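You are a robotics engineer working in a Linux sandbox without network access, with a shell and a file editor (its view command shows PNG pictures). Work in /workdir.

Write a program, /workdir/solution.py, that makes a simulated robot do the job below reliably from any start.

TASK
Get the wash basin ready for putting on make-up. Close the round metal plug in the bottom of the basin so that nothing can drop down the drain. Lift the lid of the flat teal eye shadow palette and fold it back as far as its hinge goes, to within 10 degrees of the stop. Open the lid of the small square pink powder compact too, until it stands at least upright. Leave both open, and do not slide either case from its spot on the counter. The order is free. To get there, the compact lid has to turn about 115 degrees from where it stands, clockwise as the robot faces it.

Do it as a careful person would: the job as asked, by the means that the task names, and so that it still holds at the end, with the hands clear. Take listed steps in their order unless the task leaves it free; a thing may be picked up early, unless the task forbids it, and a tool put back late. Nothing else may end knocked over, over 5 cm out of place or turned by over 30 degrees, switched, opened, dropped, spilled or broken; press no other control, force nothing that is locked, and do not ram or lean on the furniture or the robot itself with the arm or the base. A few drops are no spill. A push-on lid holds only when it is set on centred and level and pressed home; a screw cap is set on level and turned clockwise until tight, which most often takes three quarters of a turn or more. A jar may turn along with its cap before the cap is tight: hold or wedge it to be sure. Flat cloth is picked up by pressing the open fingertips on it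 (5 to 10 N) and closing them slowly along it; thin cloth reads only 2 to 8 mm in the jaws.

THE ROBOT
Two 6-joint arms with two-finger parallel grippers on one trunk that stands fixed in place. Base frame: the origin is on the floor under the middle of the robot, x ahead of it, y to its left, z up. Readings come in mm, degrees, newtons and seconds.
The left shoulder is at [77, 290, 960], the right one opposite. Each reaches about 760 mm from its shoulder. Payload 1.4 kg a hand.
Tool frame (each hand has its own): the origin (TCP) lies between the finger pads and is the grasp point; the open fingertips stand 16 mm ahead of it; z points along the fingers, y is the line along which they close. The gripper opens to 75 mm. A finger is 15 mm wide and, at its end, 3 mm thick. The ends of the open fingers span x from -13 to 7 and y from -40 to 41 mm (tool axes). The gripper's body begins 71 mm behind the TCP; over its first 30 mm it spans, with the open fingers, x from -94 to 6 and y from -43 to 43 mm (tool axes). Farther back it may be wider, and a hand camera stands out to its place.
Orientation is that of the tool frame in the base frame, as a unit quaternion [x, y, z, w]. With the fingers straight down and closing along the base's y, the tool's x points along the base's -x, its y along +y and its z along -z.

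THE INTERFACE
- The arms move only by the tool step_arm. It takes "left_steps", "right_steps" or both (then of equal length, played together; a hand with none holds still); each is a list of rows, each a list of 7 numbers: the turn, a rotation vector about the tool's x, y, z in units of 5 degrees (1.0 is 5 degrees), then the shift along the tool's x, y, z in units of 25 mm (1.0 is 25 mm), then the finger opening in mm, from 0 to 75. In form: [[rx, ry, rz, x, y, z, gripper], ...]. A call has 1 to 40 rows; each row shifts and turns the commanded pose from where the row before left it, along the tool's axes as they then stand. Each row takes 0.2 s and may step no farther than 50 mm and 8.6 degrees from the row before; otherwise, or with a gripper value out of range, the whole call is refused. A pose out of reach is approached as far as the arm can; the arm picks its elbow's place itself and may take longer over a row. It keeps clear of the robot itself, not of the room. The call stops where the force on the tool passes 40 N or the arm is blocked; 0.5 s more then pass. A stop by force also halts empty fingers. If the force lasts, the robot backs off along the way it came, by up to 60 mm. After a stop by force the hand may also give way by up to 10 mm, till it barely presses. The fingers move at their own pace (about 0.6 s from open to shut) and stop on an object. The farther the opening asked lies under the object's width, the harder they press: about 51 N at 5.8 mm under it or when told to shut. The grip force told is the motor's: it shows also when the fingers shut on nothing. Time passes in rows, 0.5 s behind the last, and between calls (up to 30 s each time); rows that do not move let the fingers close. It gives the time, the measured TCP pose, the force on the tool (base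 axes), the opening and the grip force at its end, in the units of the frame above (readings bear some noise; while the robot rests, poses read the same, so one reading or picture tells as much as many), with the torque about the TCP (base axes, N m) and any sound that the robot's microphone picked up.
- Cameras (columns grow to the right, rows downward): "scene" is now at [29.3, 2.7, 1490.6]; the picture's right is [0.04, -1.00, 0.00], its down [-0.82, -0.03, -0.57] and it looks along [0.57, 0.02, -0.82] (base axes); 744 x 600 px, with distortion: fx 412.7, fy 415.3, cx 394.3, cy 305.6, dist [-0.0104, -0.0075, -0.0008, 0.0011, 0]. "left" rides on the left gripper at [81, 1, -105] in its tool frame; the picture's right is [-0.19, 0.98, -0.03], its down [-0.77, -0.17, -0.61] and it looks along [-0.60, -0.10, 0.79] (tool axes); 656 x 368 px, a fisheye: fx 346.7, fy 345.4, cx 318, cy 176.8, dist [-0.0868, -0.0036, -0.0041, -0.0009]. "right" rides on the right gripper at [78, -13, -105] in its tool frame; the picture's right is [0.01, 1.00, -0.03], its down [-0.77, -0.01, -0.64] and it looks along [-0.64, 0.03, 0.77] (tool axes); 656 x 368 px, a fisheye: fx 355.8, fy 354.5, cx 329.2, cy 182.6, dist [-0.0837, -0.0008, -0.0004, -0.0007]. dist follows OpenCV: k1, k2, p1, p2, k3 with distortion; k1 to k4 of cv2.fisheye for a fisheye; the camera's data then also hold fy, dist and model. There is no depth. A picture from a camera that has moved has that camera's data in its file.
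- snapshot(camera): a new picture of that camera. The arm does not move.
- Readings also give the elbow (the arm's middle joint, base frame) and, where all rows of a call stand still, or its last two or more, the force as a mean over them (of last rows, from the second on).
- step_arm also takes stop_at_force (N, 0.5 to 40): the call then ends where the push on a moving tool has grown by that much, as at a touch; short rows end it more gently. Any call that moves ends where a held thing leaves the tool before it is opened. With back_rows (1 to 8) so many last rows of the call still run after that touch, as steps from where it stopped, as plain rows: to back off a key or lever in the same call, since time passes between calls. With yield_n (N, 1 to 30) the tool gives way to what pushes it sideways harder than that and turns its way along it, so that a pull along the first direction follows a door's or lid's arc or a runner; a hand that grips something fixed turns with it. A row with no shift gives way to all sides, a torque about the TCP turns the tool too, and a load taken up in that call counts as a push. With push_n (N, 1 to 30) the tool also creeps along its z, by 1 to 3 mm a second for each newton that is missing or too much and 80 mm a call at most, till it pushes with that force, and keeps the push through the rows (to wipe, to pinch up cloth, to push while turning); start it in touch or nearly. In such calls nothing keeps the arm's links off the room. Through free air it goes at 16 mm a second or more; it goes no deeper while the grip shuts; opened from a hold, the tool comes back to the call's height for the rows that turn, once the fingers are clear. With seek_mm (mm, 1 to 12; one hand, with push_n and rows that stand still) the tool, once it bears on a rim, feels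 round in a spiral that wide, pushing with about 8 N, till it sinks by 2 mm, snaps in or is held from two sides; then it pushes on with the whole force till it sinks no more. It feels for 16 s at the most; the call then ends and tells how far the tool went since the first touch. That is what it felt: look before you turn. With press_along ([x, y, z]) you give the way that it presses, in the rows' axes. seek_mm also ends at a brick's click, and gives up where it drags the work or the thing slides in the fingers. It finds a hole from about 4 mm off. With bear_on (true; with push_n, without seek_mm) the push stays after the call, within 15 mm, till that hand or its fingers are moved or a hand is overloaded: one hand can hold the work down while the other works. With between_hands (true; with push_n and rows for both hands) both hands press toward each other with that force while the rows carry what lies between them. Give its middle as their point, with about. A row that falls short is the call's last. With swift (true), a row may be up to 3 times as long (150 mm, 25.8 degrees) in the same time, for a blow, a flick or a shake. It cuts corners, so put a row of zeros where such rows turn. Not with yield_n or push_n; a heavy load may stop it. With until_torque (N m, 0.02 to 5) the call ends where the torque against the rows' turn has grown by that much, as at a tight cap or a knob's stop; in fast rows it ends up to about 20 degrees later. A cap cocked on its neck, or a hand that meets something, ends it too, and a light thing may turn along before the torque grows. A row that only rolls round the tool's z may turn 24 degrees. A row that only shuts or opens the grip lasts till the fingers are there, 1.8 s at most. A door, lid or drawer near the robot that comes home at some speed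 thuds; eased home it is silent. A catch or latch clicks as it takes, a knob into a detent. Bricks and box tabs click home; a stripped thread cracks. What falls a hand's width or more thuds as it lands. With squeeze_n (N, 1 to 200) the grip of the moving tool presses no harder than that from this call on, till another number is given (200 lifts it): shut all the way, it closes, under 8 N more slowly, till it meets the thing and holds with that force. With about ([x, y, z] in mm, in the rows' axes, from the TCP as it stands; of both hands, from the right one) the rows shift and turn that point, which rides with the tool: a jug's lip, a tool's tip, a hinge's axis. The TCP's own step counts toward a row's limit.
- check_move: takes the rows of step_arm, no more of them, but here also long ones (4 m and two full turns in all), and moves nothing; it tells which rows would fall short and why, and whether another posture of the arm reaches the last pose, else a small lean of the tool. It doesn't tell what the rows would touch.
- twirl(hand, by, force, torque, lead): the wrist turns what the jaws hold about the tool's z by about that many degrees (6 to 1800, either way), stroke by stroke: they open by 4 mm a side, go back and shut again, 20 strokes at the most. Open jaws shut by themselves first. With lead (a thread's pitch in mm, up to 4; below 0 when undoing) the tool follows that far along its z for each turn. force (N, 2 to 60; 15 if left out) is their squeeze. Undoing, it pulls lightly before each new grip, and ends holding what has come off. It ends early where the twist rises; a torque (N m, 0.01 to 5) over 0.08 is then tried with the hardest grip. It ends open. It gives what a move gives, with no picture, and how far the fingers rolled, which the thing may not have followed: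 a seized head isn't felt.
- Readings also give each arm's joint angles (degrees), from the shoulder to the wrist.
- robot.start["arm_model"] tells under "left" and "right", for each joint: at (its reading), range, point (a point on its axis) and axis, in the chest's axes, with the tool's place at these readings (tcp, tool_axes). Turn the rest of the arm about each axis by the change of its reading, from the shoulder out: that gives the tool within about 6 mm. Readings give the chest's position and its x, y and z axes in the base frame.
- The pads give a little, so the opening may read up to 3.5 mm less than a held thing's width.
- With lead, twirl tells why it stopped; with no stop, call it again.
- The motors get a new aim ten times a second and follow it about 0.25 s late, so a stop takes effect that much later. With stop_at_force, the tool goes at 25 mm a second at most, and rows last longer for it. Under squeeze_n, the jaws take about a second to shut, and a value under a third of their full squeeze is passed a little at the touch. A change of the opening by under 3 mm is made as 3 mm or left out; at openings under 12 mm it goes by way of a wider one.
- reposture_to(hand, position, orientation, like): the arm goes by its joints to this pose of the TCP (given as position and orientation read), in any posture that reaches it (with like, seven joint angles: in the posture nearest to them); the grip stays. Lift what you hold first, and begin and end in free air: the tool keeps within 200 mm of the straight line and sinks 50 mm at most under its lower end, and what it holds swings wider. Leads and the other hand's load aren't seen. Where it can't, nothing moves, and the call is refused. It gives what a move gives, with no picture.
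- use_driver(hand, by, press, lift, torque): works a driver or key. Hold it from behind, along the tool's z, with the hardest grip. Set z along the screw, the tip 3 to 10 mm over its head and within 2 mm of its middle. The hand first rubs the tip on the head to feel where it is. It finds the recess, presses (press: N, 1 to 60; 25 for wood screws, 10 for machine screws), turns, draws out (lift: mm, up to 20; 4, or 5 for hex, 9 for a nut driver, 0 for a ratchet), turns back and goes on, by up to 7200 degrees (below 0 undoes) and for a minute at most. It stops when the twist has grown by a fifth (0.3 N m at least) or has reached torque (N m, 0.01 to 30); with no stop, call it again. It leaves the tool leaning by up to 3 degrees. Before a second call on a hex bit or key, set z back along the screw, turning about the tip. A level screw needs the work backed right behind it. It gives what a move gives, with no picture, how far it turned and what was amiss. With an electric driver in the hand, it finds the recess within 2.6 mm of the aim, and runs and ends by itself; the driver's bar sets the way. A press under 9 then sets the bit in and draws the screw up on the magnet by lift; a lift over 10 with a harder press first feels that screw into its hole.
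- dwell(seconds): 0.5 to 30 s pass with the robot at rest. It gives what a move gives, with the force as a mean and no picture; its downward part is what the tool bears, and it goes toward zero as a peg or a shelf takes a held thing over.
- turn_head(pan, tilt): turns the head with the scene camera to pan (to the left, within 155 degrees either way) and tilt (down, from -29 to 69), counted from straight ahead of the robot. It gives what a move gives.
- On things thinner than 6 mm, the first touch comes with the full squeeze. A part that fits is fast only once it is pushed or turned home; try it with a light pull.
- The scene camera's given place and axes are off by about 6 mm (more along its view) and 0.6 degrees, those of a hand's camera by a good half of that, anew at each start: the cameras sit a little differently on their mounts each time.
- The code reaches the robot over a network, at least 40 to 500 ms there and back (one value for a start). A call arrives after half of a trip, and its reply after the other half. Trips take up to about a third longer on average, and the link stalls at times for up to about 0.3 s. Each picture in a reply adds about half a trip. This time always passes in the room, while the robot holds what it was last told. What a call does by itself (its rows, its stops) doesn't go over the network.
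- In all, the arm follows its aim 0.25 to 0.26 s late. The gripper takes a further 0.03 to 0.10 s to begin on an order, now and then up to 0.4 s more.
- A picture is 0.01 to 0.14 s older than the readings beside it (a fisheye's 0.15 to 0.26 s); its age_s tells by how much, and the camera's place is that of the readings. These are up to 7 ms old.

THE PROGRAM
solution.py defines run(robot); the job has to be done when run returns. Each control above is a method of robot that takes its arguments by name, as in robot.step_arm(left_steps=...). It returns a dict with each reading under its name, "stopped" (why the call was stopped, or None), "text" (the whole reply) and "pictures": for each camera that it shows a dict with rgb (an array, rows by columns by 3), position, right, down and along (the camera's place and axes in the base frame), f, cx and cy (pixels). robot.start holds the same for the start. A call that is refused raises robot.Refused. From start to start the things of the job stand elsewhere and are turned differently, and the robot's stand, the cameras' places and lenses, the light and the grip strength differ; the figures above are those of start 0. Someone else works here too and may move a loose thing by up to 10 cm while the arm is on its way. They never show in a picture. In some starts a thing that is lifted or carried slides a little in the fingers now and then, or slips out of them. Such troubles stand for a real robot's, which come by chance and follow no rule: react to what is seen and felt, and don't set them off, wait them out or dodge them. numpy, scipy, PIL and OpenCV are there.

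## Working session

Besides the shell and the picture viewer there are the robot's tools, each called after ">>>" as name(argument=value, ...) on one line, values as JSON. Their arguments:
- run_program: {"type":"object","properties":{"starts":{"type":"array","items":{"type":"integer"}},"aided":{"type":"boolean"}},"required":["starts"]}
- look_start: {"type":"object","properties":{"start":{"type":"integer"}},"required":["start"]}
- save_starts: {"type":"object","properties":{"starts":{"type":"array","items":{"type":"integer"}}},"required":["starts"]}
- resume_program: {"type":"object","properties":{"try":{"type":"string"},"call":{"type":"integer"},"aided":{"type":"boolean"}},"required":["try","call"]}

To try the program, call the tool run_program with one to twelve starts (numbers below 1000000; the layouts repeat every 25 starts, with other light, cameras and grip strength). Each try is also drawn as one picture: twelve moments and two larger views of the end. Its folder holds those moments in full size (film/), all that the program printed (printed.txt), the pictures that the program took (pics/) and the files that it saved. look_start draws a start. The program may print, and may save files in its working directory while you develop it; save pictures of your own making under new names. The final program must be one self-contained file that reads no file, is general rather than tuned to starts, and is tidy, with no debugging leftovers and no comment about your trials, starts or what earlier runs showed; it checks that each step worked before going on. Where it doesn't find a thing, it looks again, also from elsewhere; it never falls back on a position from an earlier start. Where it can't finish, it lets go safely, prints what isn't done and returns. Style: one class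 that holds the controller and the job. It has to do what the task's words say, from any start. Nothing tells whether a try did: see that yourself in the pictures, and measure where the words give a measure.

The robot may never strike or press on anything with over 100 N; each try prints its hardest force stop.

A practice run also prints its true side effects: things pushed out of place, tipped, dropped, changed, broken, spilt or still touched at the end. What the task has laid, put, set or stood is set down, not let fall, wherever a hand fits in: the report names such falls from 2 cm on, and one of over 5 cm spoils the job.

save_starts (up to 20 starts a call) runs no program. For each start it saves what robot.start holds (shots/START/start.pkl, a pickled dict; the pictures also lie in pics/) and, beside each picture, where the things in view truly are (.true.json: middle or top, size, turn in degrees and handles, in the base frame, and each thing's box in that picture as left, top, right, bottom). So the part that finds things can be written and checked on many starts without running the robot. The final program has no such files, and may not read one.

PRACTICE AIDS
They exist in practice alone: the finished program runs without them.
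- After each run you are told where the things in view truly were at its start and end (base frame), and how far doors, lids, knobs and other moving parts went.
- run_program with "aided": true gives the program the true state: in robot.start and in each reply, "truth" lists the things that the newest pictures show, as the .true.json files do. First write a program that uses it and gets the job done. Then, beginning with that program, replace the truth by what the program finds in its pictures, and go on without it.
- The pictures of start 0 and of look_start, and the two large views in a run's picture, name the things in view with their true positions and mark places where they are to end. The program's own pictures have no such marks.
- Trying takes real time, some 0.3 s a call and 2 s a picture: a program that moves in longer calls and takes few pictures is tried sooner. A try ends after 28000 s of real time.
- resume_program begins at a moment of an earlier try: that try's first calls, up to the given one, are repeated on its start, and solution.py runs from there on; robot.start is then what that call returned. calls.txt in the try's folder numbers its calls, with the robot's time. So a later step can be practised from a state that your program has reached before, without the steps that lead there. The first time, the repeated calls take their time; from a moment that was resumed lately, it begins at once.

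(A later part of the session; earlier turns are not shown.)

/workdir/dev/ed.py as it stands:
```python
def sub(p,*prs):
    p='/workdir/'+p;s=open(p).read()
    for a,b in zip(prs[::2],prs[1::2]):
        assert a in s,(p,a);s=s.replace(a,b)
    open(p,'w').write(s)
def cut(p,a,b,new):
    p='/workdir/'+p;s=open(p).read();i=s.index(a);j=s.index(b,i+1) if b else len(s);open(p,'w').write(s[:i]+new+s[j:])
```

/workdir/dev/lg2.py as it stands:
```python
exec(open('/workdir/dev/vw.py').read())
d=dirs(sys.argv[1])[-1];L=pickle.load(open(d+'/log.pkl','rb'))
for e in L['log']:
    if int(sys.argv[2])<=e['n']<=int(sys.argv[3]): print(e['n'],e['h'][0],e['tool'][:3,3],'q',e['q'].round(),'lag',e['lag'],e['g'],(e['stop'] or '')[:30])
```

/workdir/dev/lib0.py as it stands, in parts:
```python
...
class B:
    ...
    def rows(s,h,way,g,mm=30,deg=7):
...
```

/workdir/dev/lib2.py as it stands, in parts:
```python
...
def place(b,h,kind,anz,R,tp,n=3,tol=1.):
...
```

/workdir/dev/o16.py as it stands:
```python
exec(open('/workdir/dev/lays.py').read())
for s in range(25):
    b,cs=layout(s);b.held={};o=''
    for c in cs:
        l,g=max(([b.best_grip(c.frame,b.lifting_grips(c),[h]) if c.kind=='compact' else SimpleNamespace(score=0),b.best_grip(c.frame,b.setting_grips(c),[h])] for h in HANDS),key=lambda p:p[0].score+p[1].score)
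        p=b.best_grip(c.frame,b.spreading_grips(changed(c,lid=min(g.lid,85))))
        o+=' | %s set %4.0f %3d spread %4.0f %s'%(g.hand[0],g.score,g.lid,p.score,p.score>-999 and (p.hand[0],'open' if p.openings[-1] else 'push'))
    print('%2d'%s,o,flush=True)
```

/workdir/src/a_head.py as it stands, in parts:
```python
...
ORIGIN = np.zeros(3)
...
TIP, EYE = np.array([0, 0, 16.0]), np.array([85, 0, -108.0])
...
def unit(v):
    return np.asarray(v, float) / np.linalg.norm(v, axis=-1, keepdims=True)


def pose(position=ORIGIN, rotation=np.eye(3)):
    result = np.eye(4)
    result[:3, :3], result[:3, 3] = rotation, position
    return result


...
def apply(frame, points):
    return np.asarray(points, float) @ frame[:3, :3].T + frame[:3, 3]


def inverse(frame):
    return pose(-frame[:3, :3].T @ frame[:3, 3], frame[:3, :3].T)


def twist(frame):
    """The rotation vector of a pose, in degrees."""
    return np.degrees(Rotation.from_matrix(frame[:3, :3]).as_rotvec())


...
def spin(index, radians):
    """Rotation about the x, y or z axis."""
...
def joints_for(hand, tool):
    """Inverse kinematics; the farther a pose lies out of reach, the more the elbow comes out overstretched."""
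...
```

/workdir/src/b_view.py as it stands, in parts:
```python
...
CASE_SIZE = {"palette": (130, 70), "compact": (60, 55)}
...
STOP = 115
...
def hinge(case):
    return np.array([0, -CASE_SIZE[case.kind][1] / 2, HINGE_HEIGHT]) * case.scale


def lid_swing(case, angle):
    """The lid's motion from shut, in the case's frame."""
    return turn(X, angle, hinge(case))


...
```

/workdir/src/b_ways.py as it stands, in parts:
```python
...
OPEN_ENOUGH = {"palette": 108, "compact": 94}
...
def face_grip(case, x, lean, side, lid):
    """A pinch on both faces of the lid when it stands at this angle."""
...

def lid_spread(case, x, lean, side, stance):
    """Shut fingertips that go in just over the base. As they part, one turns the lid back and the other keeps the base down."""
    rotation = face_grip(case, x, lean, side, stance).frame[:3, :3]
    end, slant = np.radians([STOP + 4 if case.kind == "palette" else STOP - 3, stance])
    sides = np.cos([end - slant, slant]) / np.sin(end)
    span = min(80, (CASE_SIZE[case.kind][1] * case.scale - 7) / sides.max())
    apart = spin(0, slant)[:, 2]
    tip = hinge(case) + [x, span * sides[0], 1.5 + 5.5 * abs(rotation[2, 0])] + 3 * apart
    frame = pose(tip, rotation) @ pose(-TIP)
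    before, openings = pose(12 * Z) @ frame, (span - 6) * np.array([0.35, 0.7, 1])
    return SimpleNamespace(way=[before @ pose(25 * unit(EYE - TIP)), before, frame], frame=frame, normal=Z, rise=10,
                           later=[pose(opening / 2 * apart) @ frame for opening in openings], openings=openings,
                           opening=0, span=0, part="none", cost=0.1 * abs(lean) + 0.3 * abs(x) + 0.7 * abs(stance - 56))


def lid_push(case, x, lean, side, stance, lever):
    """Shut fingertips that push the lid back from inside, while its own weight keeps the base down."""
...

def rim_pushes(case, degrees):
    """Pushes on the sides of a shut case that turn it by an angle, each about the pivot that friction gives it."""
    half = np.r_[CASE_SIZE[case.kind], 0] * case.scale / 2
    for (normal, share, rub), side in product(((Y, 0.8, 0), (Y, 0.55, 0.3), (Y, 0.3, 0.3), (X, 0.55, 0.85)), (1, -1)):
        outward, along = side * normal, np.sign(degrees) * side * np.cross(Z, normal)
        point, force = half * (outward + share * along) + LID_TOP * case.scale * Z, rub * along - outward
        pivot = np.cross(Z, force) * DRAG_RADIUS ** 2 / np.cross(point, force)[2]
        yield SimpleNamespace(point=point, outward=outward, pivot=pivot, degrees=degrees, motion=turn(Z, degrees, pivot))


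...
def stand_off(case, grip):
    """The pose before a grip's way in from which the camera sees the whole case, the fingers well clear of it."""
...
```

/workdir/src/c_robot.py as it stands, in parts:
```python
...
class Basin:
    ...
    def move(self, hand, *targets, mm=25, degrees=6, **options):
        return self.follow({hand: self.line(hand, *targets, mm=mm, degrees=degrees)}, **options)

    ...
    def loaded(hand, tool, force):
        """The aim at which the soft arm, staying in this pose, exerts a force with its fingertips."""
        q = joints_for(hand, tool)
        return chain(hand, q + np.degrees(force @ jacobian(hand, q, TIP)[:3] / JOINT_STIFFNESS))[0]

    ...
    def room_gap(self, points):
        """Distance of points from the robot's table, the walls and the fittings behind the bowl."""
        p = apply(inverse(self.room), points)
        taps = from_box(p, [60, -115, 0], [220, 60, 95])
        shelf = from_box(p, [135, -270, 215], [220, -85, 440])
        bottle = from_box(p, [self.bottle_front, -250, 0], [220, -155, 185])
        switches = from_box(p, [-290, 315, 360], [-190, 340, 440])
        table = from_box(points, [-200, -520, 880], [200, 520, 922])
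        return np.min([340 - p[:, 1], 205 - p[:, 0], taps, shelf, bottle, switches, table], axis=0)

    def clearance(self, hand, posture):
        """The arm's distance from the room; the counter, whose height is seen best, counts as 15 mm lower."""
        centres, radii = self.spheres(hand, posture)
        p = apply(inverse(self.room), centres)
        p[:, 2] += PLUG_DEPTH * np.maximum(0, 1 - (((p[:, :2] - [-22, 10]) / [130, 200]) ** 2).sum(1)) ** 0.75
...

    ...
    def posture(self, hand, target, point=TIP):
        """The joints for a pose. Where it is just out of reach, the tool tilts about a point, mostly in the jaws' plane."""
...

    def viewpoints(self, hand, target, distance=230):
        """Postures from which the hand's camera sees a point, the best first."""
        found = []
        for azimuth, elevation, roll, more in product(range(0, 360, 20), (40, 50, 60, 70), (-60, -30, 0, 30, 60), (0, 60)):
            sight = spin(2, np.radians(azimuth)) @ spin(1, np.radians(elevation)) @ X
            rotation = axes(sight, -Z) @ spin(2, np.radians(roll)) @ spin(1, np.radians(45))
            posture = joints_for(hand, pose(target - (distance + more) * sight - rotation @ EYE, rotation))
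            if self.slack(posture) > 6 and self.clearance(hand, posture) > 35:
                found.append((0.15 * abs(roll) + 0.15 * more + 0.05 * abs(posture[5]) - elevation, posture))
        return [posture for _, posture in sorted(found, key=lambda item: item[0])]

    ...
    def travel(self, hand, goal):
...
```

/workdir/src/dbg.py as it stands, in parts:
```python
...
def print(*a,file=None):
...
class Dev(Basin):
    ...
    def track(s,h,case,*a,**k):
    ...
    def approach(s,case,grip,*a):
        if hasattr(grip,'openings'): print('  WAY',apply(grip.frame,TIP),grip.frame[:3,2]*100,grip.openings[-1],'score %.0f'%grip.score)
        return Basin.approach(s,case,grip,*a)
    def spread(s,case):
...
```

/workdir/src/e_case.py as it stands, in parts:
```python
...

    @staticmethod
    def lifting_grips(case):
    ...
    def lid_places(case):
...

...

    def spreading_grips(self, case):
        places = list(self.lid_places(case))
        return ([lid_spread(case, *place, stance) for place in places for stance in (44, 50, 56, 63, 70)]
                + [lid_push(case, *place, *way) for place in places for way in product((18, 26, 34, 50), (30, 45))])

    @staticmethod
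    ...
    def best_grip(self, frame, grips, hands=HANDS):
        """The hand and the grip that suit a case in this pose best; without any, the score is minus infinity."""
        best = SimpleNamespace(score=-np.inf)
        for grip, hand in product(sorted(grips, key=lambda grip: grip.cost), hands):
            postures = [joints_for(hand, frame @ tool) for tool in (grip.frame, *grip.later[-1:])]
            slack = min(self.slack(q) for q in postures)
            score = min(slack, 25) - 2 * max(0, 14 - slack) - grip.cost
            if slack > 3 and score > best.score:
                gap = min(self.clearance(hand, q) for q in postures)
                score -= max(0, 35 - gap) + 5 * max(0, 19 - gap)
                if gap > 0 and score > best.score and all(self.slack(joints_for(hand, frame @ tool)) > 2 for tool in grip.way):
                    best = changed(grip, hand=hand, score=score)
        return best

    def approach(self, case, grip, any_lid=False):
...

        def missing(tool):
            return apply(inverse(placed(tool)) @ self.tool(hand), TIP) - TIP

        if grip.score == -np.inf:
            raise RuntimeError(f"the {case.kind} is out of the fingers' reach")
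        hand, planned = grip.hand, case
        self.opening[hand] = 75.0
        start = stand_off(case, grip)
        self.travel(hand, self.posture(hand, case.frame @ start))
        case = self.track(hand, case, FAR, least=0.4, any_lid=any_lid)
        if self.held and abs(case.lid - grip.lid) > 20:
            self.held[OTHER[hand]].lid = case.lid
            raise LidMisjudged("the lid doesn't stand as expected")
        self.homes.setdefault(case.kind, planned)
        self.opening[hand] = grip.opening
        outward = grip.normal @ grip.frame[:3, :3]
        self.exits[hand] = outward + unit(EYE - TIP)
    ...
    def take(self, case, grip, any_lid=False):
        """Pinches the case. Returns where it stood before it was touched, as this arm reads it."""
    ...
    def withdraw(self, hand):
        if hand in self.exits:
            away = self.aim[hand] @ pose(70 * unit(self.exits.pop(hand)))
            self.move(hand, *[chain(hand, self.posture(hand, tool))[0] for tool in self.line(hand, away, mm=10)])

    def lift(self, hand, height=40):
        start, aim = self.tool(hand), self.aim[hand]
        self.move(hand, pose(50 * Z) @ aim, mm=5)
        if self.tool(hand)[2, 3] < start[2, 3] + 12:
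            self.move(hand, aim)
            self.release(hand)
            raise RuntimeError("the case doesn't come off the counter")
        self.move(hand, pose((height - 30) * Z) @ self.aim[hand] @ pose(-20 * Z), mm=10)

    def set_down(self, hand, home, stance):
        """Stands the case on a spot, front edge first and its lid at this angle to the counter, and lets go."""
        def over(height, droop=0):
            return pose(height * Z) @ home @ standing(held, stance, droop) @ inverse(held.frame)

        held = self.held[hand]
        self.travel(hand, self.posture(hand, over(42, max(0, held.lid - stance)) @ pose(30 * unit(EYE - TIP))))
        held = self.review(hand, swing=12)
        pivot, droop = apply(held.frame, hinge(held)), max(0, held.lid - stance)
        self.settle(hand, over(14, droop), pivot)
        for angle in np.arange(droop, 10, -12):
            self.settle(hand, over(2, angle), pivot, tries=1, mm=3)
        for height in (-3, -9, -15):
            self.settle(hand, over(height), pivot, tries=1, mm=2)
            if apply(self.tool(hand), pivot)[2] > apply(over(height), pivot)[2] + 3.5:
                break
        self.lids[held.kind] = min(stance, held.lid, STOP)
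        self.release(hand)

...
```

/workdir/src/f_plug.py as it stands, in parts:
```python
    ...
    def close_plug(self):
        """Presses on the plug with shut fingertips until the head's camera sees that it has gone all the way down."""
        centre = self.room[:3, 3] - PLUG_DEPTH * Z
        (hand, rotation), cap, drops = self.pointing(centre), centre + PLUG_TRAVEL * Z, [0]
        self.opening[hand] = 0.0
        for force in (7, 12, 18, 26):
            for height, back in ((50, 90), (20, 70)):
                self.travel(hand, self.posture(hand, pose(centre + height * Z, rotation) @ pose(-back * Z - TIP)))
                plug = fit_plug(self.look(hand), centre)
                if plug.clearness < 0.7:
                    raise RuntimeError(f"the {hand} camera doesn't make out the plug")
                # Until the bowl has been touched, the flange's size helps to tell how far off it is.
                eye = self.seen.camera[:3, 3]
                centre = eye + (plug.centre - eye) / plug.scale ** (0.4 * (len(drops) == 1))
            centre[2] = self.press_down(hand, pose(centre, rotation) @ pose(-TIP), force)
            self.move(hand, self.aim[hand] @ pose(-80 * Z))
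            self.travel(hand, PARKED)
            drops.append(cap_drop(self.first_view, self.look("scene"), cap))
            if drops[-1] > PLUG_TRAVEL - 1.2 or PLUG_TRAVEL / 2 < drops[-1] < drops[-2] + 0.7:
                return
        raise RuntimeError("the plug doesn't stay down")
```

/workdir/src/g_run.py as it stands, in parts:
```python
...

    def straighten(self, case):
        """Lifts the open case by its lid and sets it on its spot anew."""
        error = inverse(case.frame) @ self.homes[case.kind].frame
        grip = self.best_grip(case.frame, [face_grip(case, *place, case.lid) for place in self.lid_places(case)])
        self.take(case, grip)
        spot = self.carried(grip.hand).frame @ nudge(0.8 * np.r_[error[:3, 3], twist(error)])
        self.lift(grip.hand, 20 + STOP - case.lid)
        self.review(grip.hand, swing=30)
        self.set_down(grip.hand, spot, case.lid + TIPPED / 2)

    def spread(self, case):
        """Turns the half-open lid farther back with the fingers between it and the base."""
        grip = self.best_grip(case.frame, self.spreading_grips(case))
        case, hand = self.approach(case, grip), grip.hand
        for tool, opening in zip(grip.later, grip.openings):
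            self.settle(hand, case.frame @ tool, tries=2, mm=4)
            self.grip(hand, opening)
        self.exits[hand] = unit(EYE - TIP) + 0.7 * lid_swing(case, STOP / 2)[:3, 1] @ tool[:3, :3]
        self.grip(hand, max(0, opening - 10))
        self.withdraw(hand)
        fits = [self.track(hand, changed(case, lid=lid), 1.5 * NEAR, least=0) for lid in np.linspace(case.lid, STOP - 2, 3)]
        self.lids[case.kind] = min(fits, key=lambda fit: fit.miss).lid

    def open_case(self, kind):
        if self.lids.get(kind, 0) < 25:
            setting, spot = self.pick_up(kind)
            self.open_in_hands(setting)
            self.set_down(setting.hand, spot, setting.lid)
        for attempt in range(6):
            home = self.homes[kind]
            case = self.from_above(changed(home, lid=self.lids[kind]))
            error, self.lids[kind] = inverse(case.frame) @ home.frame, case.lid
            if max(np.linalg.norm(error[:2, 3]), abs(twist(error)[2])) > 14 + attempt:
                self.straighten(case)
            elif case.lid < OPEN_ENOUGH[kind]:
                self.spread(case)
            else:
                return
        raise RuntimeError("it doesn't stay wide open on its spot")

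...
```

```bash
cd /workdir; python - <<'P'
import sys; sys.path.insert(0,'dev')
from ed import *
cut('src/b_ways.py','def lid_spread','def rim_pushes','''def lid_spread(case, x, lean, side, stance):
    """Shut fingertips that come down on the base. As they part, one turns the lid back and the other keeps the base down."""
    rotation = face_grip(case, x, lean, side, stance).frame[:3, :3]
    end, slant = np.radians([STOP + 2 if case.kind == "palette" else STOP - 3, stance])
    sides = np.cos([end - slant, slant]) / np.sin(end)
    span = min(80, (CASE_SIZE[case.kind][1] * case.scale - 9) / sides.max())
    out = max(span * sides[0], 5, 3 + 20 / np.tan(np.radians(max(case.lid, 25))))
    apart = spin(0, slant)[:, 2]
    frame = pose(hinge(case) + [x, out, 1.5 + 5.5 * abs(rotation[2, 0])] + 3 * apart, rotation) @ pose(-TIP)
    before = pose(10 * Z) @ frame
    return SimpleNamespace(way=[before @ pose(25 * unit(EYE - TIP)), before, frame], frame=frame, normal=Z, rise=10,
                           later=[pose((span - 6) / 2 * apart) @ frame], stroke=(span - 6) * apart, opening=0, span=0, part="none",
                           cost=0.1 * abs(lean) + 0.4 * abs(x) + 0.7 * abs(stance - 56))


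''')
cut('src/e_case.py','    def spreading_grips','    @staticmethod','''    def spreading_grips(self, case):
        places = [place for place in self.lid_places(case) if abs(place[0]) < 35]
        return [lid_spread(case, *place, stance) for place in places for stance in (28, 33, 38, 44, 50, 56, 63, 70)]

''')
cut('src/g_run.py','''        for tool, opening in zip(grip.later, grip.openings):''','''        fits = [self.track''','''        start, stroke = self.aim[hand], case.frame[:3, :3] @ grip.stroke
        for share in np.linspace(0, 1, 7):
            self.opening[hand] = share * np.linalg.norm(stroke)
            self.move(hand, self.loaded(hand, pose(share / 2 * stroke) @ start, -3 * Z), mm=5)
        self.opening[hand] -= 14
        self.move(hand, pose(stroke / 2) @ start, mm=8)
        self.exits[hand] = unit(EYE - TIP) + 0.7 * lid_swing(case, STOP / 2)[:3, 1] @ grip.frame[:3, :3]
        self.withdraw(hand)
''')
sub('src/c_robot.py','''        return np.min([340 - p[:, 1], 205 - p[:, 0], taps''','''        wall = 340 - p[:, 1] + np.maximum(0, -450 - p[:, 0])
        return np.min([wall, 205 - p[:, 0], taps''',
'''    def viewpoints(self''','''    def aside(self, hand, target):
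        """A pose in free air, shifted as far as it takes to keep the arm clear of the room."""
        def crowding(shift):
            return np.r_[shift / 8, max(0, 25 - self.clearance(hand, joints_for(hand, pose(shift) @ target)))]

        return pose(least_squares(crowding, ORIGIN).x) @ target

    def viewpoints(self''')
sub('src/e_case.py','''        start = stand_off(case, grip)
''','''        start = inverse(case.frame) @ self.aside(hand, case.frame @ stand_off(case, grip))
''','''away = self.aim[hand] @ pose(70 * unit(self.exits.pop(hand)))''','''away = self.aside(hand, self.aim[hand] @ pose(70 * unit(self.exits.pop(hand))))''',
'''        self.move(hand, pose((height - 30) * Z) @ self.aim[hand] @ pose(-20 * Z), mm=10)''',
'''        self.move(hand, self.aside(hand, pose((height - 30) * Z) @ self.aim[hand] @ pose(-20 * Z)), mm=10)''',
'''        self.travel(hand, self.posture(hand, over(42, max(0, held.lid - stance)) @ pose(30 * unit(EYE - TIP))))''',
'''        above = over(42, max(0, held.lid - stance)) @ pose(30 * unit(EYE - TIP))
        self.travel(hand, self.posture(hand, self.aside(hand, above)))''',
'''                gap = min(self.clearance(hand, q) for q in postures)
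                score -= max''','''                gap = min(self.clearance(hand, q) for q in (*postures, joints_for(hand, frame @ grip.way[0])))
                score -= max''')
sub('src/f_plug.py','self.move(hand, self.aim[hand] @ pose(-80 * Z))','self.move(hand, self.aside(hand, self.aim[hand] @ pose(-80 * Z)))')
sub('src/g_run.py','''    def straighten(self, case):
        """Lifts the open case by its lid and sets it on its spot anew."""
        error = inverse(case.frame) @ self.homes[case.kind].frame
        grip = self.best_grip(case.frame, [face_grip(case, *place, case.lid) for place in self.lid_places(case)])
        self.take(case, grip)
''','''    def straighten(self, case, grip):
        """Lifts the open case by its lid and sets it on its spot anew."""
        error = inverse(case.frame) @ self.homes[case.kind].frame
        self.take(case, grip)
''','''            if max(np.linalg.norm(error[:2, 3]), abs(twist(error)[2])) > 14 + attempt:
                self.straighten(case)
            elif case.lid < OPEN_ENOUGH[kind]:
                self.spread(case)
            else:
                return
''','''            astray = max(np.linalg.norm(error[:2, 3]), abs(twist(error)[2]))
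            grip = self.best_grip(case.frame, [face_grip(case, *place, case.lid) for place in self.lid_places(case)])
            if astray > 14 + attempt and grip.score > -60:
                self.straighten(case, grip)
            elif case.lid < OPEN_ENOUGH[kind]:
                self.spread(case)
            elif astray < 20:
                return
''')
sub('src/dbg.py',"if hasattr(grip,'openings'): print('  WAY',apply(grip.frame,TIP),grip.frame[:3,2]*100,grip.openings[-1],","if hasattr(grip,'stroke'): print('  WAY',apply(grip.frame,TIP),grip.frame[:3,2]*100,grip.stroke,")
sub('dev/o16.py',"(p.hand[0],'open' if p.openings[-1] else 'push')","'%s %s %s'%(p.hand[0],apply(p.frame,TIP)[:2].round(),(p.frame[:3,2]*100).round())","""        o+=' | %s set""","""        if g.lid>100: o+=' | %s set %4.0f %3d'%(g.hand[0],g.score,g.lid);continue
        o+=' | %s set""")
P
src/mk j6; time python dev/o16.py
```

```text
undefined: set() unused: {'time'}
 0  | r set   -2 119 | l set   24 119
 1  | l set   22 119 | r set   24 119
 2  | l set   11 119 | r set   25 119
 3  | l set  -22  45 spread    2 l [-27.  -2.] [ 26. -62. -74.] | r set   14 103
 4  | l set   24 119 | l set   24 119
 5  | l set  -40  45 spread  -25 l [  0. -14.] [ 17. -83. -54.] | l set   24 119
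 6  | l set   25 119 | l set   25 119
 7  | l set   20 119 | l set   23 119
 8  | l set   20 119 | l set   21 119
 9  | l set   21 119 | l set   22 119
10  | l set    0 119 | r set   18 103
11  | l set   25 119 | l set   25 119
12  | l set   20 119 | l set   20 119
13  | l set   24 119 | r set   -5  88 spread   24 l [ 0. 16.] [-26. -54. -80.]
14  | l set   20 119 | r set   17 119
15  | l set   21 119 | l set   25 119
16  | l set   20 119 | l set   25 119
17  | l set   22 119 | r set   18 119
18  | l set   -3 130 | l set   17 119
19  | l set   23 119 | l set   24 119
20  | l set   21 119 | l set  -14  53 spread   24 l [ 0. 14.] [  9. -56. -83.]
21  | l set   25 119 | l set   24 119
22  | l set   24 119 | r set   22 119
23  | l set  -14  53 spread   20 l [ 0. -5.] [ 17. -63. -75.] | r set   -3 103
24  | l set   14 119 | l set   25 119
real	1m1.295s
user	1m0.895s
sys	0m0.123s
```

```bash
cd /workdir; dev/tr 078_start11 all | grep -B4 -A2 "as expected" | cut -c1-110; echo; dev/tr 078_start18 all | grep -B6 "has lost" | cut -c1-110;echo;  dev/tr 078_start3 all | grep -B5 -A4 "has lost" | cut -c1-110; echo; dev/tr 078_start20 all | grep -B28 "get round" | cut -c1-110
```

```text
104 r sup 0.62 k0.928 L60 [-18.8  -0.3   8.2] y [ 0 57  2] 50.4 18.4
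107 r sup 0.64 k0.928 L60 [-18.7  -0.3   8.1] y [ 1 57  3] 50.4 17.9
TAKE compact left [  0.  -11.9  41.3] [  0.  -50.  -86.6] score 22.0
109 l sup 0.83 k0.928 L19 [-40.   31.4 105.6] y [  0  48 -32] 74.5 17.8
Trying again, as the lid doesn't stand as expected.
111 r sup 0.55 k0.928 L19 [-19.   -0.2   8.3] y [ 0 57  3] 50.4 17.8
114 r sup 0.58 k0.928 L18 [-19.4   0.1   7.5] y [ 0 57  1] 50.4 17.6
--
137 r sup 0.45 k0.928 L60 [-18.5   0.1   9.4] y [ 0 57  2] 50.4 23.8
140 r sup 0.55 k0.928 L60 [-18.8  -0.4   8.9] y [ 1 57  4] 50.4 21.2
TAKE compact left [  0.  -12.3  41.5] [  0.  -48.8 -87.3] score 26.0
142 l sup 0.79 k0.928 L22 [-43.3  31.7 106.1] y [ -1  48 -31] 74.7 21.1
Trying again, as the lid doesn't stand as expected.
144 r sup 0.55 k0.928 L22 [-19.   -0.2   9.1] y [ 0 57  4] 50.4 21.1
147 r sup 0.60 k0.928 L22 [-19.5  -0.1   8.6] y [ 0 57  3] 50.4 21.0

  PLAN -69 cost 51 [ 69. -21.] to [-6. 13.] -23.0
156 l sup 0.87 k1.066 L0 [-92.6 -81.8  66.8] y [-21  30  44] 74.6 -0.0
159 l sup 0.48 k1.066 L0 [-86.1 -50.3  60.2] y [-17  35  42] 0.0 -0.0
161 l sup 0.38 k1.066 L0 [-81.9 -30.9  43. ] y [-17  36  41] 0.0 -0.0
165 l sup 0.42 k1.066 L0 [-78.6 -16.2  33.5] y [-18  33  43] 0.0 -0.0
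169 l sup 0.33 k1.066 L0 [-80.2 -13.4  23.8] y [-16  34  43] 0.0 -0.0
Trying again: opening the palette, as the left camera has lost the palette.

359 l sup 0.79 k1.020 L0 [-22.5   0.6  10.8] y [ 3 57  1] 70.4 0.0
363 r sup 0.68 k1.020 L61 [18.3 -1.9 -0.2] y [ 0 57 -2] 70.1 52.0
366 r sup 0.61 k1.020 L62 [18.1 -2.2 -0.9] y [ 0 57 -3] 70.1 52.0
TAKE palette left [  0.  -14.8  55.6] [ 34.2 -47.  -81.4] score 10.0
368 l sup 0.88 k1.020 L50 [ 35.2  23.9 149.5] y [ -3  50 -28] 74.9 52.0
Trying again, as the left camera has lost the palette.
373 r sup 0.60 k1.020 L62 [18.  -2.4 -0.7] y [ 0 57 -4] 70.1 51.9
376 r sup 0.60 k1.020 L61 [18.2 -2.4 -1. ] y [-1 57 -3] 70.1 51.8
TAKE palette left [  0.  -14.8  55.6] [ 34.2 -47.  -81.4] score -2.0
378 l sup 0.89 k1.020 L49 [ 35.7  27.2 151.8] y [ -3  50 -29] 74.9 51.7

SETTING (0, 40, -1) 119 21
225 l sup 0.56 k1.046 L0 [-25.6  -0.2  11.1] y [ 0 57  0] 72.4 0.0
227 l sup 0.73 k1.046 L0 [-35.9   1.3  18.3] y [-1 57  0] 72.4 0.0
TAKE palette right [18.  -0.1  7.2] [29.2  2.5 95.6] score 33.0
229 r sup 0.85 k1.046 L0 [ 11.4 -51.7 -75.4] y [  0  53 -22] 74.9 0.0
232 r sup 0.87 k1.046 L0 [ 14.8  -6.  -57.2] y [  1  56 -11] 74.9 0.0
235 r sup 0.85 k1.046 L0 [ 24.4  -6.6 -34.3] y [  0  56 -10] 74.9 0.0
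239 r sup 0.84 k1.046 L0 [ 17.1  -4.2 -17.4] y [  0  56 -11] 74.9 0.0
243 r sup 0.82 k1.046 L0 [20.7 -1.1 -5.5] y [ -1  56 -11] 74.9 0.0
247 r sup 0.82 k1.046 L0 [20.7 -1.7 -4.4] y [  0  56 -10] 74.9 0.0
251 r sup 0.79 k1.046 L0 [19.  -0.3 -2.2] y [ 1 57 -1] 74.9 0.0
255 r sup 0.78 k1.046 L0 [18.5 -0.4 -2.2] y [ 1 57 -2] 74.9 0.0
259 r sup 0.82 k1.046 L0 [15.6 -1.1 -4.7] y [ -1  56 -11] 74.9 0.0
263 r sup 0.81 k1.046 L0 [17.1 -3.8 -0.5] y [ 1 57 -9] 74.9 0.0
267 r sup 0.79 k1.046 L0 [16.3 -2.1  1.4] y [ 2 57 -9] 74.9 0.0
271 r sup 0.79 k1.046 L0 [16.  -1.9  0.3] y [ 1 57 -4] 74.9 0.0
275 r sup 0.80 k1.046 L0 [15.7 -1.6 -4.2] y [ 1 57  0] 74.9 0.0
279 r sup 0.83 k1.046 L0 [19.3 -1.  -6.2] y [ -1  56 -11] 74.9 0.0
283 r sup 0.83 k1.046 L0 [19.3 -4.3 -3.4] y [ 1 57 -8] 74.9 0.0
287 r sup 0.82 k1.046 L0 [18.  -2.1 -3.5] y [  1  56 -10] 74.9 0.0
291 r sup 0.78 k1.046 L0 [17.1 -0.5 -2. ] y [ 1 57 -1] 74.9 0.0
295 r sup 0.78 k1.046 L0 [17.2 -0.3 -2. ] y [ 1 57 -2] 74.9 0.0
299 r sup 0.82 k1.046 L0 [19.8  0.9 -5.1] y [ -1  56 -11] 74.9 0.0
303 r sup 0.83 k1.046 L0 [20.4  0.9 -4.2] y [  0  56 -11] 74.9 0.0
307 r sup 0.82 k1.046 L0 [20.9  1.  -3.9] y [  0  56 -10] 74.9 0.0
311 r sup 0.81 k1.046 L0 [20.   2.4 -3. ] y [ 0 57 -1] 74.9 0.0
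315 r sup 0.74 k1.046 L0 [19.8  2.5 -3.3] y [ 0 57 -1] 74.9 0.0
319 r sup 0.68 k1.046 L0 [23.9 -2.4  6.1] y [ -1  56 -11] 74.9 0.0
Trying again, as the right fingers don't get round the palette.
```

```bash
cd /workdir; cat dev/fits.py; python dev/fits.py 078_start20 225 227 239 243 251 267; python dev/lg2.py 078_start20 236 254 | cut -c1-130
```

```text
# fits.py RUN [n ...] : overlays of the tracked fits
exec(open('/workdir/dev/vw.py').read())
d=dirs(sys.argv[1])[-1];V=[v for v in views(d) if (str(v.n) in sys.argv[2:] if sys.argv[2:] else hasattr(v,'guess'))];ims=[]
for v in V:
    im=bgr(v)
    if hasattr(v,'guess'): dots(im,outline(v,SimpleNamespace(**getattr(v,'fit',v.guess)))[1][::2],(0,0,255) if hasattr(v,'fit') else (0,255,255))
    ims.append(cv2.resize(im,(520,292),interpolation=cv2.INTER_AREA) if v.fisheye else crop(im,np.array(im.shape[1::-1])/2-[0,60],520,292,.9)[0])
sheet(ims,min(3,len(ims)),[v.tag for v in V])
236 r [ 408.2   32.7 1148.5] q [ 40.  -4. 106.   2.  68. -53.] lag [ 0.2 -0.4  0.   0.1  0.  -0.1] 74.9 
237 r [ 408.4   32.2 1148. ] q [ 40.  -4. 106.   2.  68. -53.] lag [ 0.3 -0.4  0.1  0.2  0.  -0.1] 74.9 
238 r [ 407.9   32.7 1148. ] q [ 40.  -4. 106.   3.  67. -53.] lag [ 0.4 -0.4  0.3  0.1  0.2 -0.1] 74.9 
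240 r [ 413.7   45.1 1145.6] q [ 41.  -1. 102.   4.  69. -53.] lag [ 0.4 -0.2 -0.1 -0.9  0.  -0.2] 74.9 
241 r [ 413.6   45.4 1146. ] q [ 41.  -1. 102.   4.  69. -53.] lag [ 0.5 -0.2  0.1 -2.  -0.5 -0.3] 74.9 
242 r [ 413.6   45.5 1146.5] q [ 41.  -1. 102.   4.  69. -53.] lag [ 0.5 -0.2  0.1 -2.6 -1.  -0.5] 74.9 
244 r [ 415.    46.6 1147.4] q [ 41.  -1. 103.   2.  69. -53.] lag [ 0.8 -0.2  0.4 -2.8 -1.2 -0.5] 74.9 
245 r [ 414.9   47.1 1147.3] q [ 41.  -1. 103.   2.  69. -53.] lag [ 0.8 -0.2  0.8 -3.4 -2.4 -0.5] 74.9 
246 r [ 415.6   48.1 1146.8] q [ 41.  -1. 104.   0.  69. -53.] lag [ 0.9 -0.2  0.5 -2.  -2.6 -0.6] 74.9 
248 r [ 416.7   57.  1145.4] q [ 45.  -1. 111. -13.  78. -48.] lag [ 1.4 -0.1  0.5 -2.2 -1.9 -0.3] 74.9 
249 r [ 416.7   57.4 1145.3] q [ 45.  -1. 111. -14.  78. -48.] lag [ 1.3 -0.1  0.5 -2.1 -3.  -0.3] 74.9 
250 r [ 416.5   57.7 1145.4] q [ 45.  -1. 111. -15.  78. -48.] lag [ 1.2 -0.1  0.3 -1.7 -2.9 -0.3] 74.9 
252 r [ 421.1   64.2 1143.7] q [ 45.   1. 109. -14.  80. -47.] lag [ 1.4 -0.  -0.5 -1.1 -2.7 -0.1] 74.9 
253 r [ 421.1   64.1 1143.8] q [ 45.   1. 109. -14.  80. -47.] lag [ 1.5 -0.  -0.5 -1.2 -3.  -0.1] 74.9 
254 r [ 421.    64.3 1143.8] q [ 45.   1. 109. -14.  80. -47.] lag [ 1.4 -0.  -0.5 -1.4 -3.1 -0.1] 74.9 
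```

View /workdir/dev/t.png

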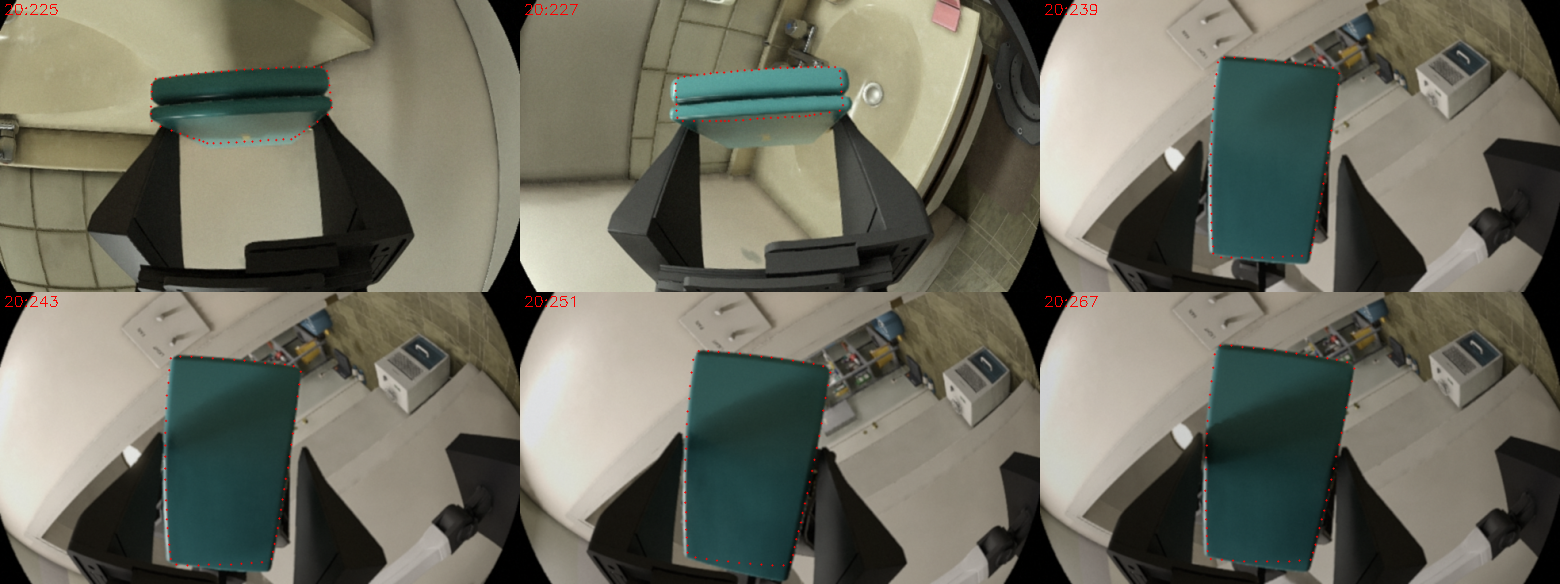

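```bash
cd /workdir; dev/tr 078_start11 all | sed -n '/^7[0-9] /,/^DOWN/p' | grep -B1 "TAKE\|5[0-9]\.[0-9] [-0-9.]*$" | cut -c1-90 | head -36; python dev/fits.py 078_start11 79 100 104 133 137 2>&1; cp dev/t.png dev/t1.png; python dev/fits.py 078_start3 368 370; python - <<'P'
import cv2,numpy as np
a=cv2.imread('/workdir/dev/t1.png');b=cv2.imread('/workdir/dev/t.png');a[292:,1040:]=b[:,520:1040];cv2.imwrite('/workdir/dev/t.png',a)
P
```

```text
74 r sup 0.91 k0.928 L0 [-18.6   1.2   6.7] y [ 0 57 -2] 75.1 0.0
77 r sup 0.61 k0.928 L0 [-18.5   0.2   8.5] y [ 0 57 -2] 50.2 -0.0
80 r sup 0.60 k0.928 L0 [-19.    0.3   8.2] y [ 0 57 -2] 50.2 -0.0
83 r sup 0.73 k0.928 L0 [-19.2   0.1  10.2] y [ 0 57  0] 50.2 0.0
TAKE compact left [ 0.   1.9 11.5] [-29.2  -3.3 -95.6] score 34.0
--
97 l sup 0.93 k0.928 L0 [-0.5  1.4 13.1] y [ 0 57 -4] 74.9 -0.0
100 l sup 0.85 k0.928 L0 [ 0.7  1.7 14.9] y [ 0 57 -5] 52.6 -0.0
104 r sup 0.62 k0.928 L60 [-18.8  -0.3   8.2] y [ 0 57  2] 50.4 18.4
107 r sup 0.64 k0.928 L60 [-18.7  -0.3   8.1] y [ 1 57  3] 50.4 17.9
TAKE compact left [  0.  -11.9  41.3] [  0.  -50.  -86.6] score 22.0
--
Trying again, as the lid doesn't stand as expected.
111 r sup 0.55 k0.928 L19 [-19.   -0.2   8.3] y [ 0 57  3] 50.4 17.8
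114 r sup 0.58 k0.928 L18 [-19.4   0.1   7.5] y [ 0 57  1] 50.4 17.6
TAKE compact left [ 0.   0.3 20.2] [-29.2  27.3 -91.7] score 39.0
--
130 l sup 0.99 k0.928 L18 [-0.4 -1.4 20.7] y [ 0 55 17] 74.5 14.7
133 l sup 0.97 k0.928 L17 [-1.  -0.4 21.3] y [ 0 54 18] 52.7 14.6
137 r sup 0.45 k0.928 L60 [-18.5   0.1   9.4] y [ 0 57  2] 50.4 23.8
140 r sup 0.55 k0.928 L60 [-18.8  -0.4   8.9] y [ 1 57  4] 50.4 21.2
TAKE compact left [  0.  -12.3  41.5] [  0.  -48.8 -87.3] score 26.0
--
Trying again, as the lid doesn't stand as expected.
144 r sup 0.55 k0.928 L22 [-19.   -0.2   9.1] y [ 0 57  4] 50.4 21.1
147 r sup 0.60 k0.928 L22 [-19.5  -0.1   8.6] y [ 0 57  3] 50.4 21.0
TAKE compact left [ 0.  -0.3 21.6] [-29.2  32.3 -90. ] score 39.0
--
162 l sup 0.98 k0.928 L22 [-0.1 -1.5 22.3] y [ 0 54 20] 74.7 20.7
165 l sup 0.96 k0.928 L21 [-0.2 -0.8 22.3] y [ 0 54 20] 52.7 20.8
169 r sup 0.65 k0.928 L59 [-18.7  -0.3   8.6] y [ 1 57  4] 50.4 57.6
172 r sup 0.68 k0.928 L60 [-18.6  -0.6   8.1] y [ 0 57  2] 50.4 56.9
TAKE compact left [  0.  -11.7  41.2] [  0.  -50.4 -86.4] score 24.0
```

View /workdir/dev/t.png

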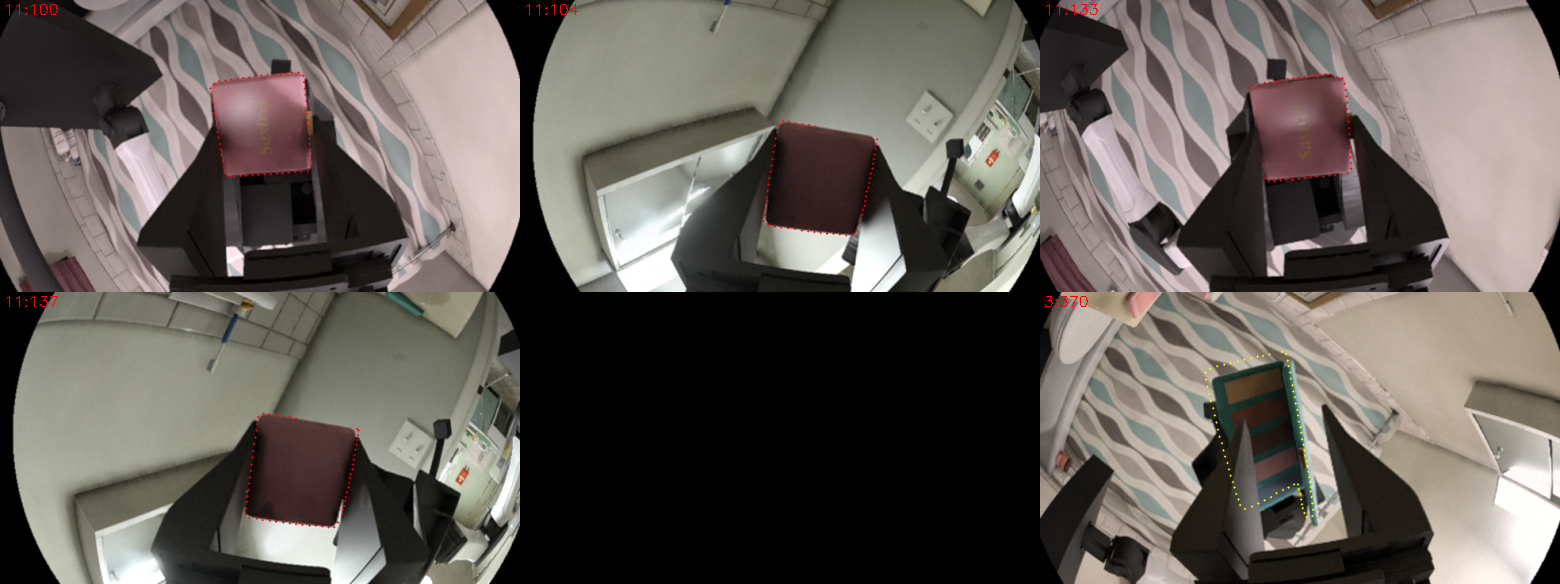

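```bash
cd /workdir; cat > dev/dp.py <<'P'
import glob,re,sys,numpy as np
num=lambda s:[float(x) for x in s.split()]
for f in sorted(glob.glob('/workdir/runs/*/track.txt')):
    if f.split('/')[-2]<sys.argv[1]: continue
    L=open(f).read().split('\n');base=None
    for i,l in enumerate(L):
        m=re.match(r'TAKE (\w)\w+ (\w)\w+ \[(.*?)\] \[(.*?)\]',l)
        if not m: continue
        p,z=num(m[3]),num(m[4]);rows=[]
        for x in L[i+1:]:
            if x.startswith(('TAKE','MARK','DOWN')): break
            r=re.match(r'(\d+) (\w) sup \S+ k(\S+) L(\S+) \[(.*?)\] y \[(.*?)\] (\S+) (\S+)',x)
            rows.append((r[2],float(r[3]),num(r[5]),num(r[6]),float(r[7]),r[8]) if r and r[2]!='s' else x)
        own=[r for r in rows if r[0:1]==(m[2],)]
        j=next((j for j,r in enumerate(own) if r[4]<own[0][4]-.5),None)
        if j is None: continue
        if z[2]>50: base=(m[1],own[j][1],round(z[0]),own[j-1][2][2]-p[2],own[j][2][2]-p[2],own[j][3][2],p[2])
        elif base and abs(p[1])<3 and p[2]<16:
            after=[r for r in rows if type(r)==tuple and r[0]!=m[2]]
            print(f.split('/')[-2].replace('_start',':'),'%s k%.2f lean%4d base %+.1f %+.1f roll%3d'%base[:6],'later %+.1f'%(after[0][2][2]-base[6]) if after else '','| lid %+.1f %+.1f roll%3d'%(p[2]-own[j-1][2][2],p[2]-own[j][2][2],own[j][3][2]),after and after[0][5],'SLIP'*any('slipped' in r for r in rows if type(r)==str));base=None
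P
python dev/dp.py 055 | sort -k2,2 -k7,7g
```

```text
065:1 c k1.01 lean  56 base -1.7 -2.3 roll -7 later -3.4 | lid -0.6 +0.3 roll  3 62.7 
078:4 c k0.95 lean -56 base -1.4 -0.3 roll -2 later -1.2 | lid -0.1 -0.6 roll -3 59.2 
069:7 c k1.00 lean -56 base -1.1 -1.8 roll -3 later -2.7 | lid +0.1 +0.2 roll -1 59.4 
070:13 c k0.97 lean -56 base -1.1 +0.4 roll -1 later -2.8 | lid -0.1 +0.1 roll -3 51.6 SLIP
068:4 c k0.95 lean -56 base -1.0 -1.4 roll  0 later -1.8 | lid -1.3 -1.5 roll -2 59.9 
069:4 c k0.95 lean -56 base -1.0 -0.4 roll -1 later -0.6 | lid +0.5 +0.6 roll -2 103.0 SLIP
068:6 c k1.06 lean  56 base -0.8 -0.4 roll -1 later -1.4 | lid +0.3 +0.2 roll -1 59.6 
078:3 c k1.04 lean -29 base -0.7 -0.3 roll -3 later -1.2 | lid +0.1 +0.2 roll -1 52.9 
065:8 c k1.00 lean -29 base -0.4 +0.1 roll  3 later -0.5 | lid -1.0 -1.3 roll  1 58.7 
070:0 c k1.07 lean -56 base -0.3 +1.5 roll  0 later +1.3 | lid +0.1 +0.2 roll -1 59.6 
070:15 c k1.04 lean -56 base -0.3 -0.2 roll  2 later +1.2 | lid +0.4 +0.6 roll -2 59.0 
068:10 c k0.99 lean -56 base -0.2 -0.4 roll  2 later +0.6 | lid -1.5 -2.0 roll  1 45.5 
070:12 c k0.93 lean -29 base -0.2 -0.7 roll -3 later -0.5 | lid -0.5 -0.5 roll -1 59.5 
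077:3 c k1.04 lean  29 base -0.2 +0.7 roll  0 later +0.7 | lid -1.6 -1.6 roll -3 57.8 
069:10 c k0.99 lean -56 base -0.1 +0.6 roll  7 later +3.3 | lid -0.9 -0.9 roll -2 -0.0 SLIP
078:5 c k1.03 lean  56 base +0.1 -0.5 roll  1 later -3.0 | lid +0.0 +0.2 roll -2 58.7 
078:18 c k0.95 lean -56 base +0.2 -0.6 roll -3 later -1.5 | lid -0.3 +0.3 roll -2 59.3 
065:9 c k1.05 lean -56 base +0.3 +1.7 roll -1 later +2.7 | lid -0.2 -0.2 roll  3 61.1 
067:9 c k1.05 lean -56 base +0.3 +0.0 roll -4 later +2.4 | lid -0.8 -0.8 roll  3 62.0 
077:4 c k0.95 lean -56 base +0.3 +0.7 roll  0 later +0.8 | lid -0.2 -0.5 roll -4 59.8 
068:0 c k1.07 lean -56 base +0.4 +0.4 roll -1 later +0.4 | lid +0.4 +0.4 roll -1 111.6 SLIP
070:14 c k0.99 lean  56 base +0.4 -2.3 roll -1 later -3.0 | lid +0.5 +0.6 roll -2 59.0 
069:10 c k0.99 lean  56 base +0.5 +0.4 roll -1 later -5.3 | lid +1.6 +0.8 roll -2 58.8 
069:2 c k1.02 lean  56 base +0.7 -0.7 roll  0 later -1.4 | lid +0.1 +0.3 roll -2 62.5 
070:10 c k0.99 lean -56 base +0.7 +1.4 roll  1 later +0.2 | lid +0.1 +0.1 roll -2 56.0 
067:1 c k1.01 lean  56 base +0.8 +1.3 roll -2 later +0.4 | lid +0.4 +0.5 roll  2 48.7 
063:8 c k1.02 lean -34 base +1.1 +1.8 roll -3 later +0.9 | lid -1.8 -1.6 roll -1 59.0 
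078:11 c k0.93 lean -56 base +1.3 +3.1 roll -2 later +2.8 | lid -1.6 -3.4 roll -5 18.4 
069:6 c k1.05 lean -56 base +1.4 +2.9 roll -3 later -0.3 | lid -2.5 -2.4 roll -1 60.9 
069:0 c k1.07 lean -56 base +1.5 +1.1 roll -1 later +0.9 | lid +0.9 +1.0 roll -1 64.5 
067:8 c k1.00 lean -29 base +3.1 +3.4 roll -3 later +2.0 | lid -1.4 -1.1 roll  3 -0.0 SLIP
078:20 c k0.92 lean -56 base +3.6 +1.4 roll -4 later +0.6 | lid -0.7 +0.0 roll -3 61.4 
065:1 p k1.05 lean -56 base -3.9 -3.7 roll -2 later -4.4 | lid -4.6 -4.4 roll  3 68.5 
070:15 p k0.97 lean  29 base -2.6 -3.2 roll  2 later -5.7 | lid +0.4 +0.5 roll  1 61.2 
078:18 p k1.05 lean  56 base -2.1 -2.2 roll -2 later -7.1 | lid +5.8 +5.6 roll  0 43.1 
067:8 p k0.94 lean -29 base -1.4 -0.9 roll -2 later -1.0 | lid +0.6 -0.1 roll  2 63.1 
078:20 p k1.05 lean  29 base -1.2 -1.1 roll  0 later -1.3 | lid +0.1 +0.2 roll  2 63.3 
069:2 p k0.95 lean  29 base -1.1 -0.7 roll -1 later -5.0 | lid +0.1 +0.2 roll  3 59.4 
068:2 p k0.95 lean  29 base -0.6 -0.1 roll -2 later -0.8 | lid +1.1 +0.9 roll  3 64.4 
069:7 p k0.94 lean  56 base -0.6 +0.4 roll -1 later -0.1 | lid +0.1 +0.4 roll  3 57.3 
070:13 p k1.03 lean  56 base -0.6 -0.6 roll -1 later -8.8 | lid +1.1 +1.0 roll  2 -0.0 SLIP
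078:4 p k1.07 lean  56 base -0.6 -0.5 roll  1 later -0.2 | lid +1.4 +1.3 roll  1 69.2 
065:8 p k0.95 lean -29 base -0.4 +0.1 roll -3 later -1.0 | lid -0.2 +0.4 roll  7 64.9 
067:9 p k1.00 lean -29 base -0.4 -0.5 roll -1 later -1.9 | lid +0.6 +1.3 roll  2 73.1 
070:12 p k1.02 lean -29 base -0.4 -0.4 roll -1 later -0.7 | lid +0.7 +0.7 roll  1 68.4 
070:14 p k0.93 lean  29 base -0.4 -0.3 roll -1 later -0.4 | lid +0.0 +0.7 roll  2 60.1 
070:0 p k0.99 lean  29 base -0.1 +0.1 roll -2 later -1.5 | lid -0.4 -0.2 roll  2 54.2 
074:5 p k1.03 lean  56 base +0.0 +0.5 roll  0 later -0.2 | lid -0.6 -0.2 roll  2 55.9 
063:8 p k0.94 lean   0 base +0.1 +0.3 roll -3 later -0.4 | lid +0.1 +0.7 roll  4 65.5 
074:24 p k0.98 lean  56 base +0.2 +1.3 roll -3 later +0.0 | lid +0.1 +0.5 roll  1 56.5 
078:3 p k1.02 lean  56 base +0.3 +0.5 roll -1 later -6.0 | lid +2.5 +2.6 roll  1 52.0 
078:5 p k1.04 lean  56 base +0.3 +0.3 roll  0 later -4.0 | lid +0.1 +0.0 roll  2 0.0 SLIP
069:10 p k0.98 lean  56 base +0.4 +0.8 roll -2 later -0.2 | lid +0.5 +1.4 roll  3 63.2 
067:1 p k1.04 lean -56 base +0.5 +0.5 roll -3 later +0.0 | lid -0.7 -0.6 roll  3 64.7 
069:6 p k1.00 lean  29 base +0.6 +0.7 roll -1 later -7.3 | lid -0.1 +0.1 roll  3 57.7 
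078:11 p k0.97 lean  56 base +0.8 +0.6 roll  0 later -0.3 | lid -1.1 -1.4 roll  1 52.7 
070:10 p k0.98 lean  56 base +3.4 +3.3 roll -2 later -6.0 | lid +0.8 +0.7 roll  2 3.2 SLIP
```

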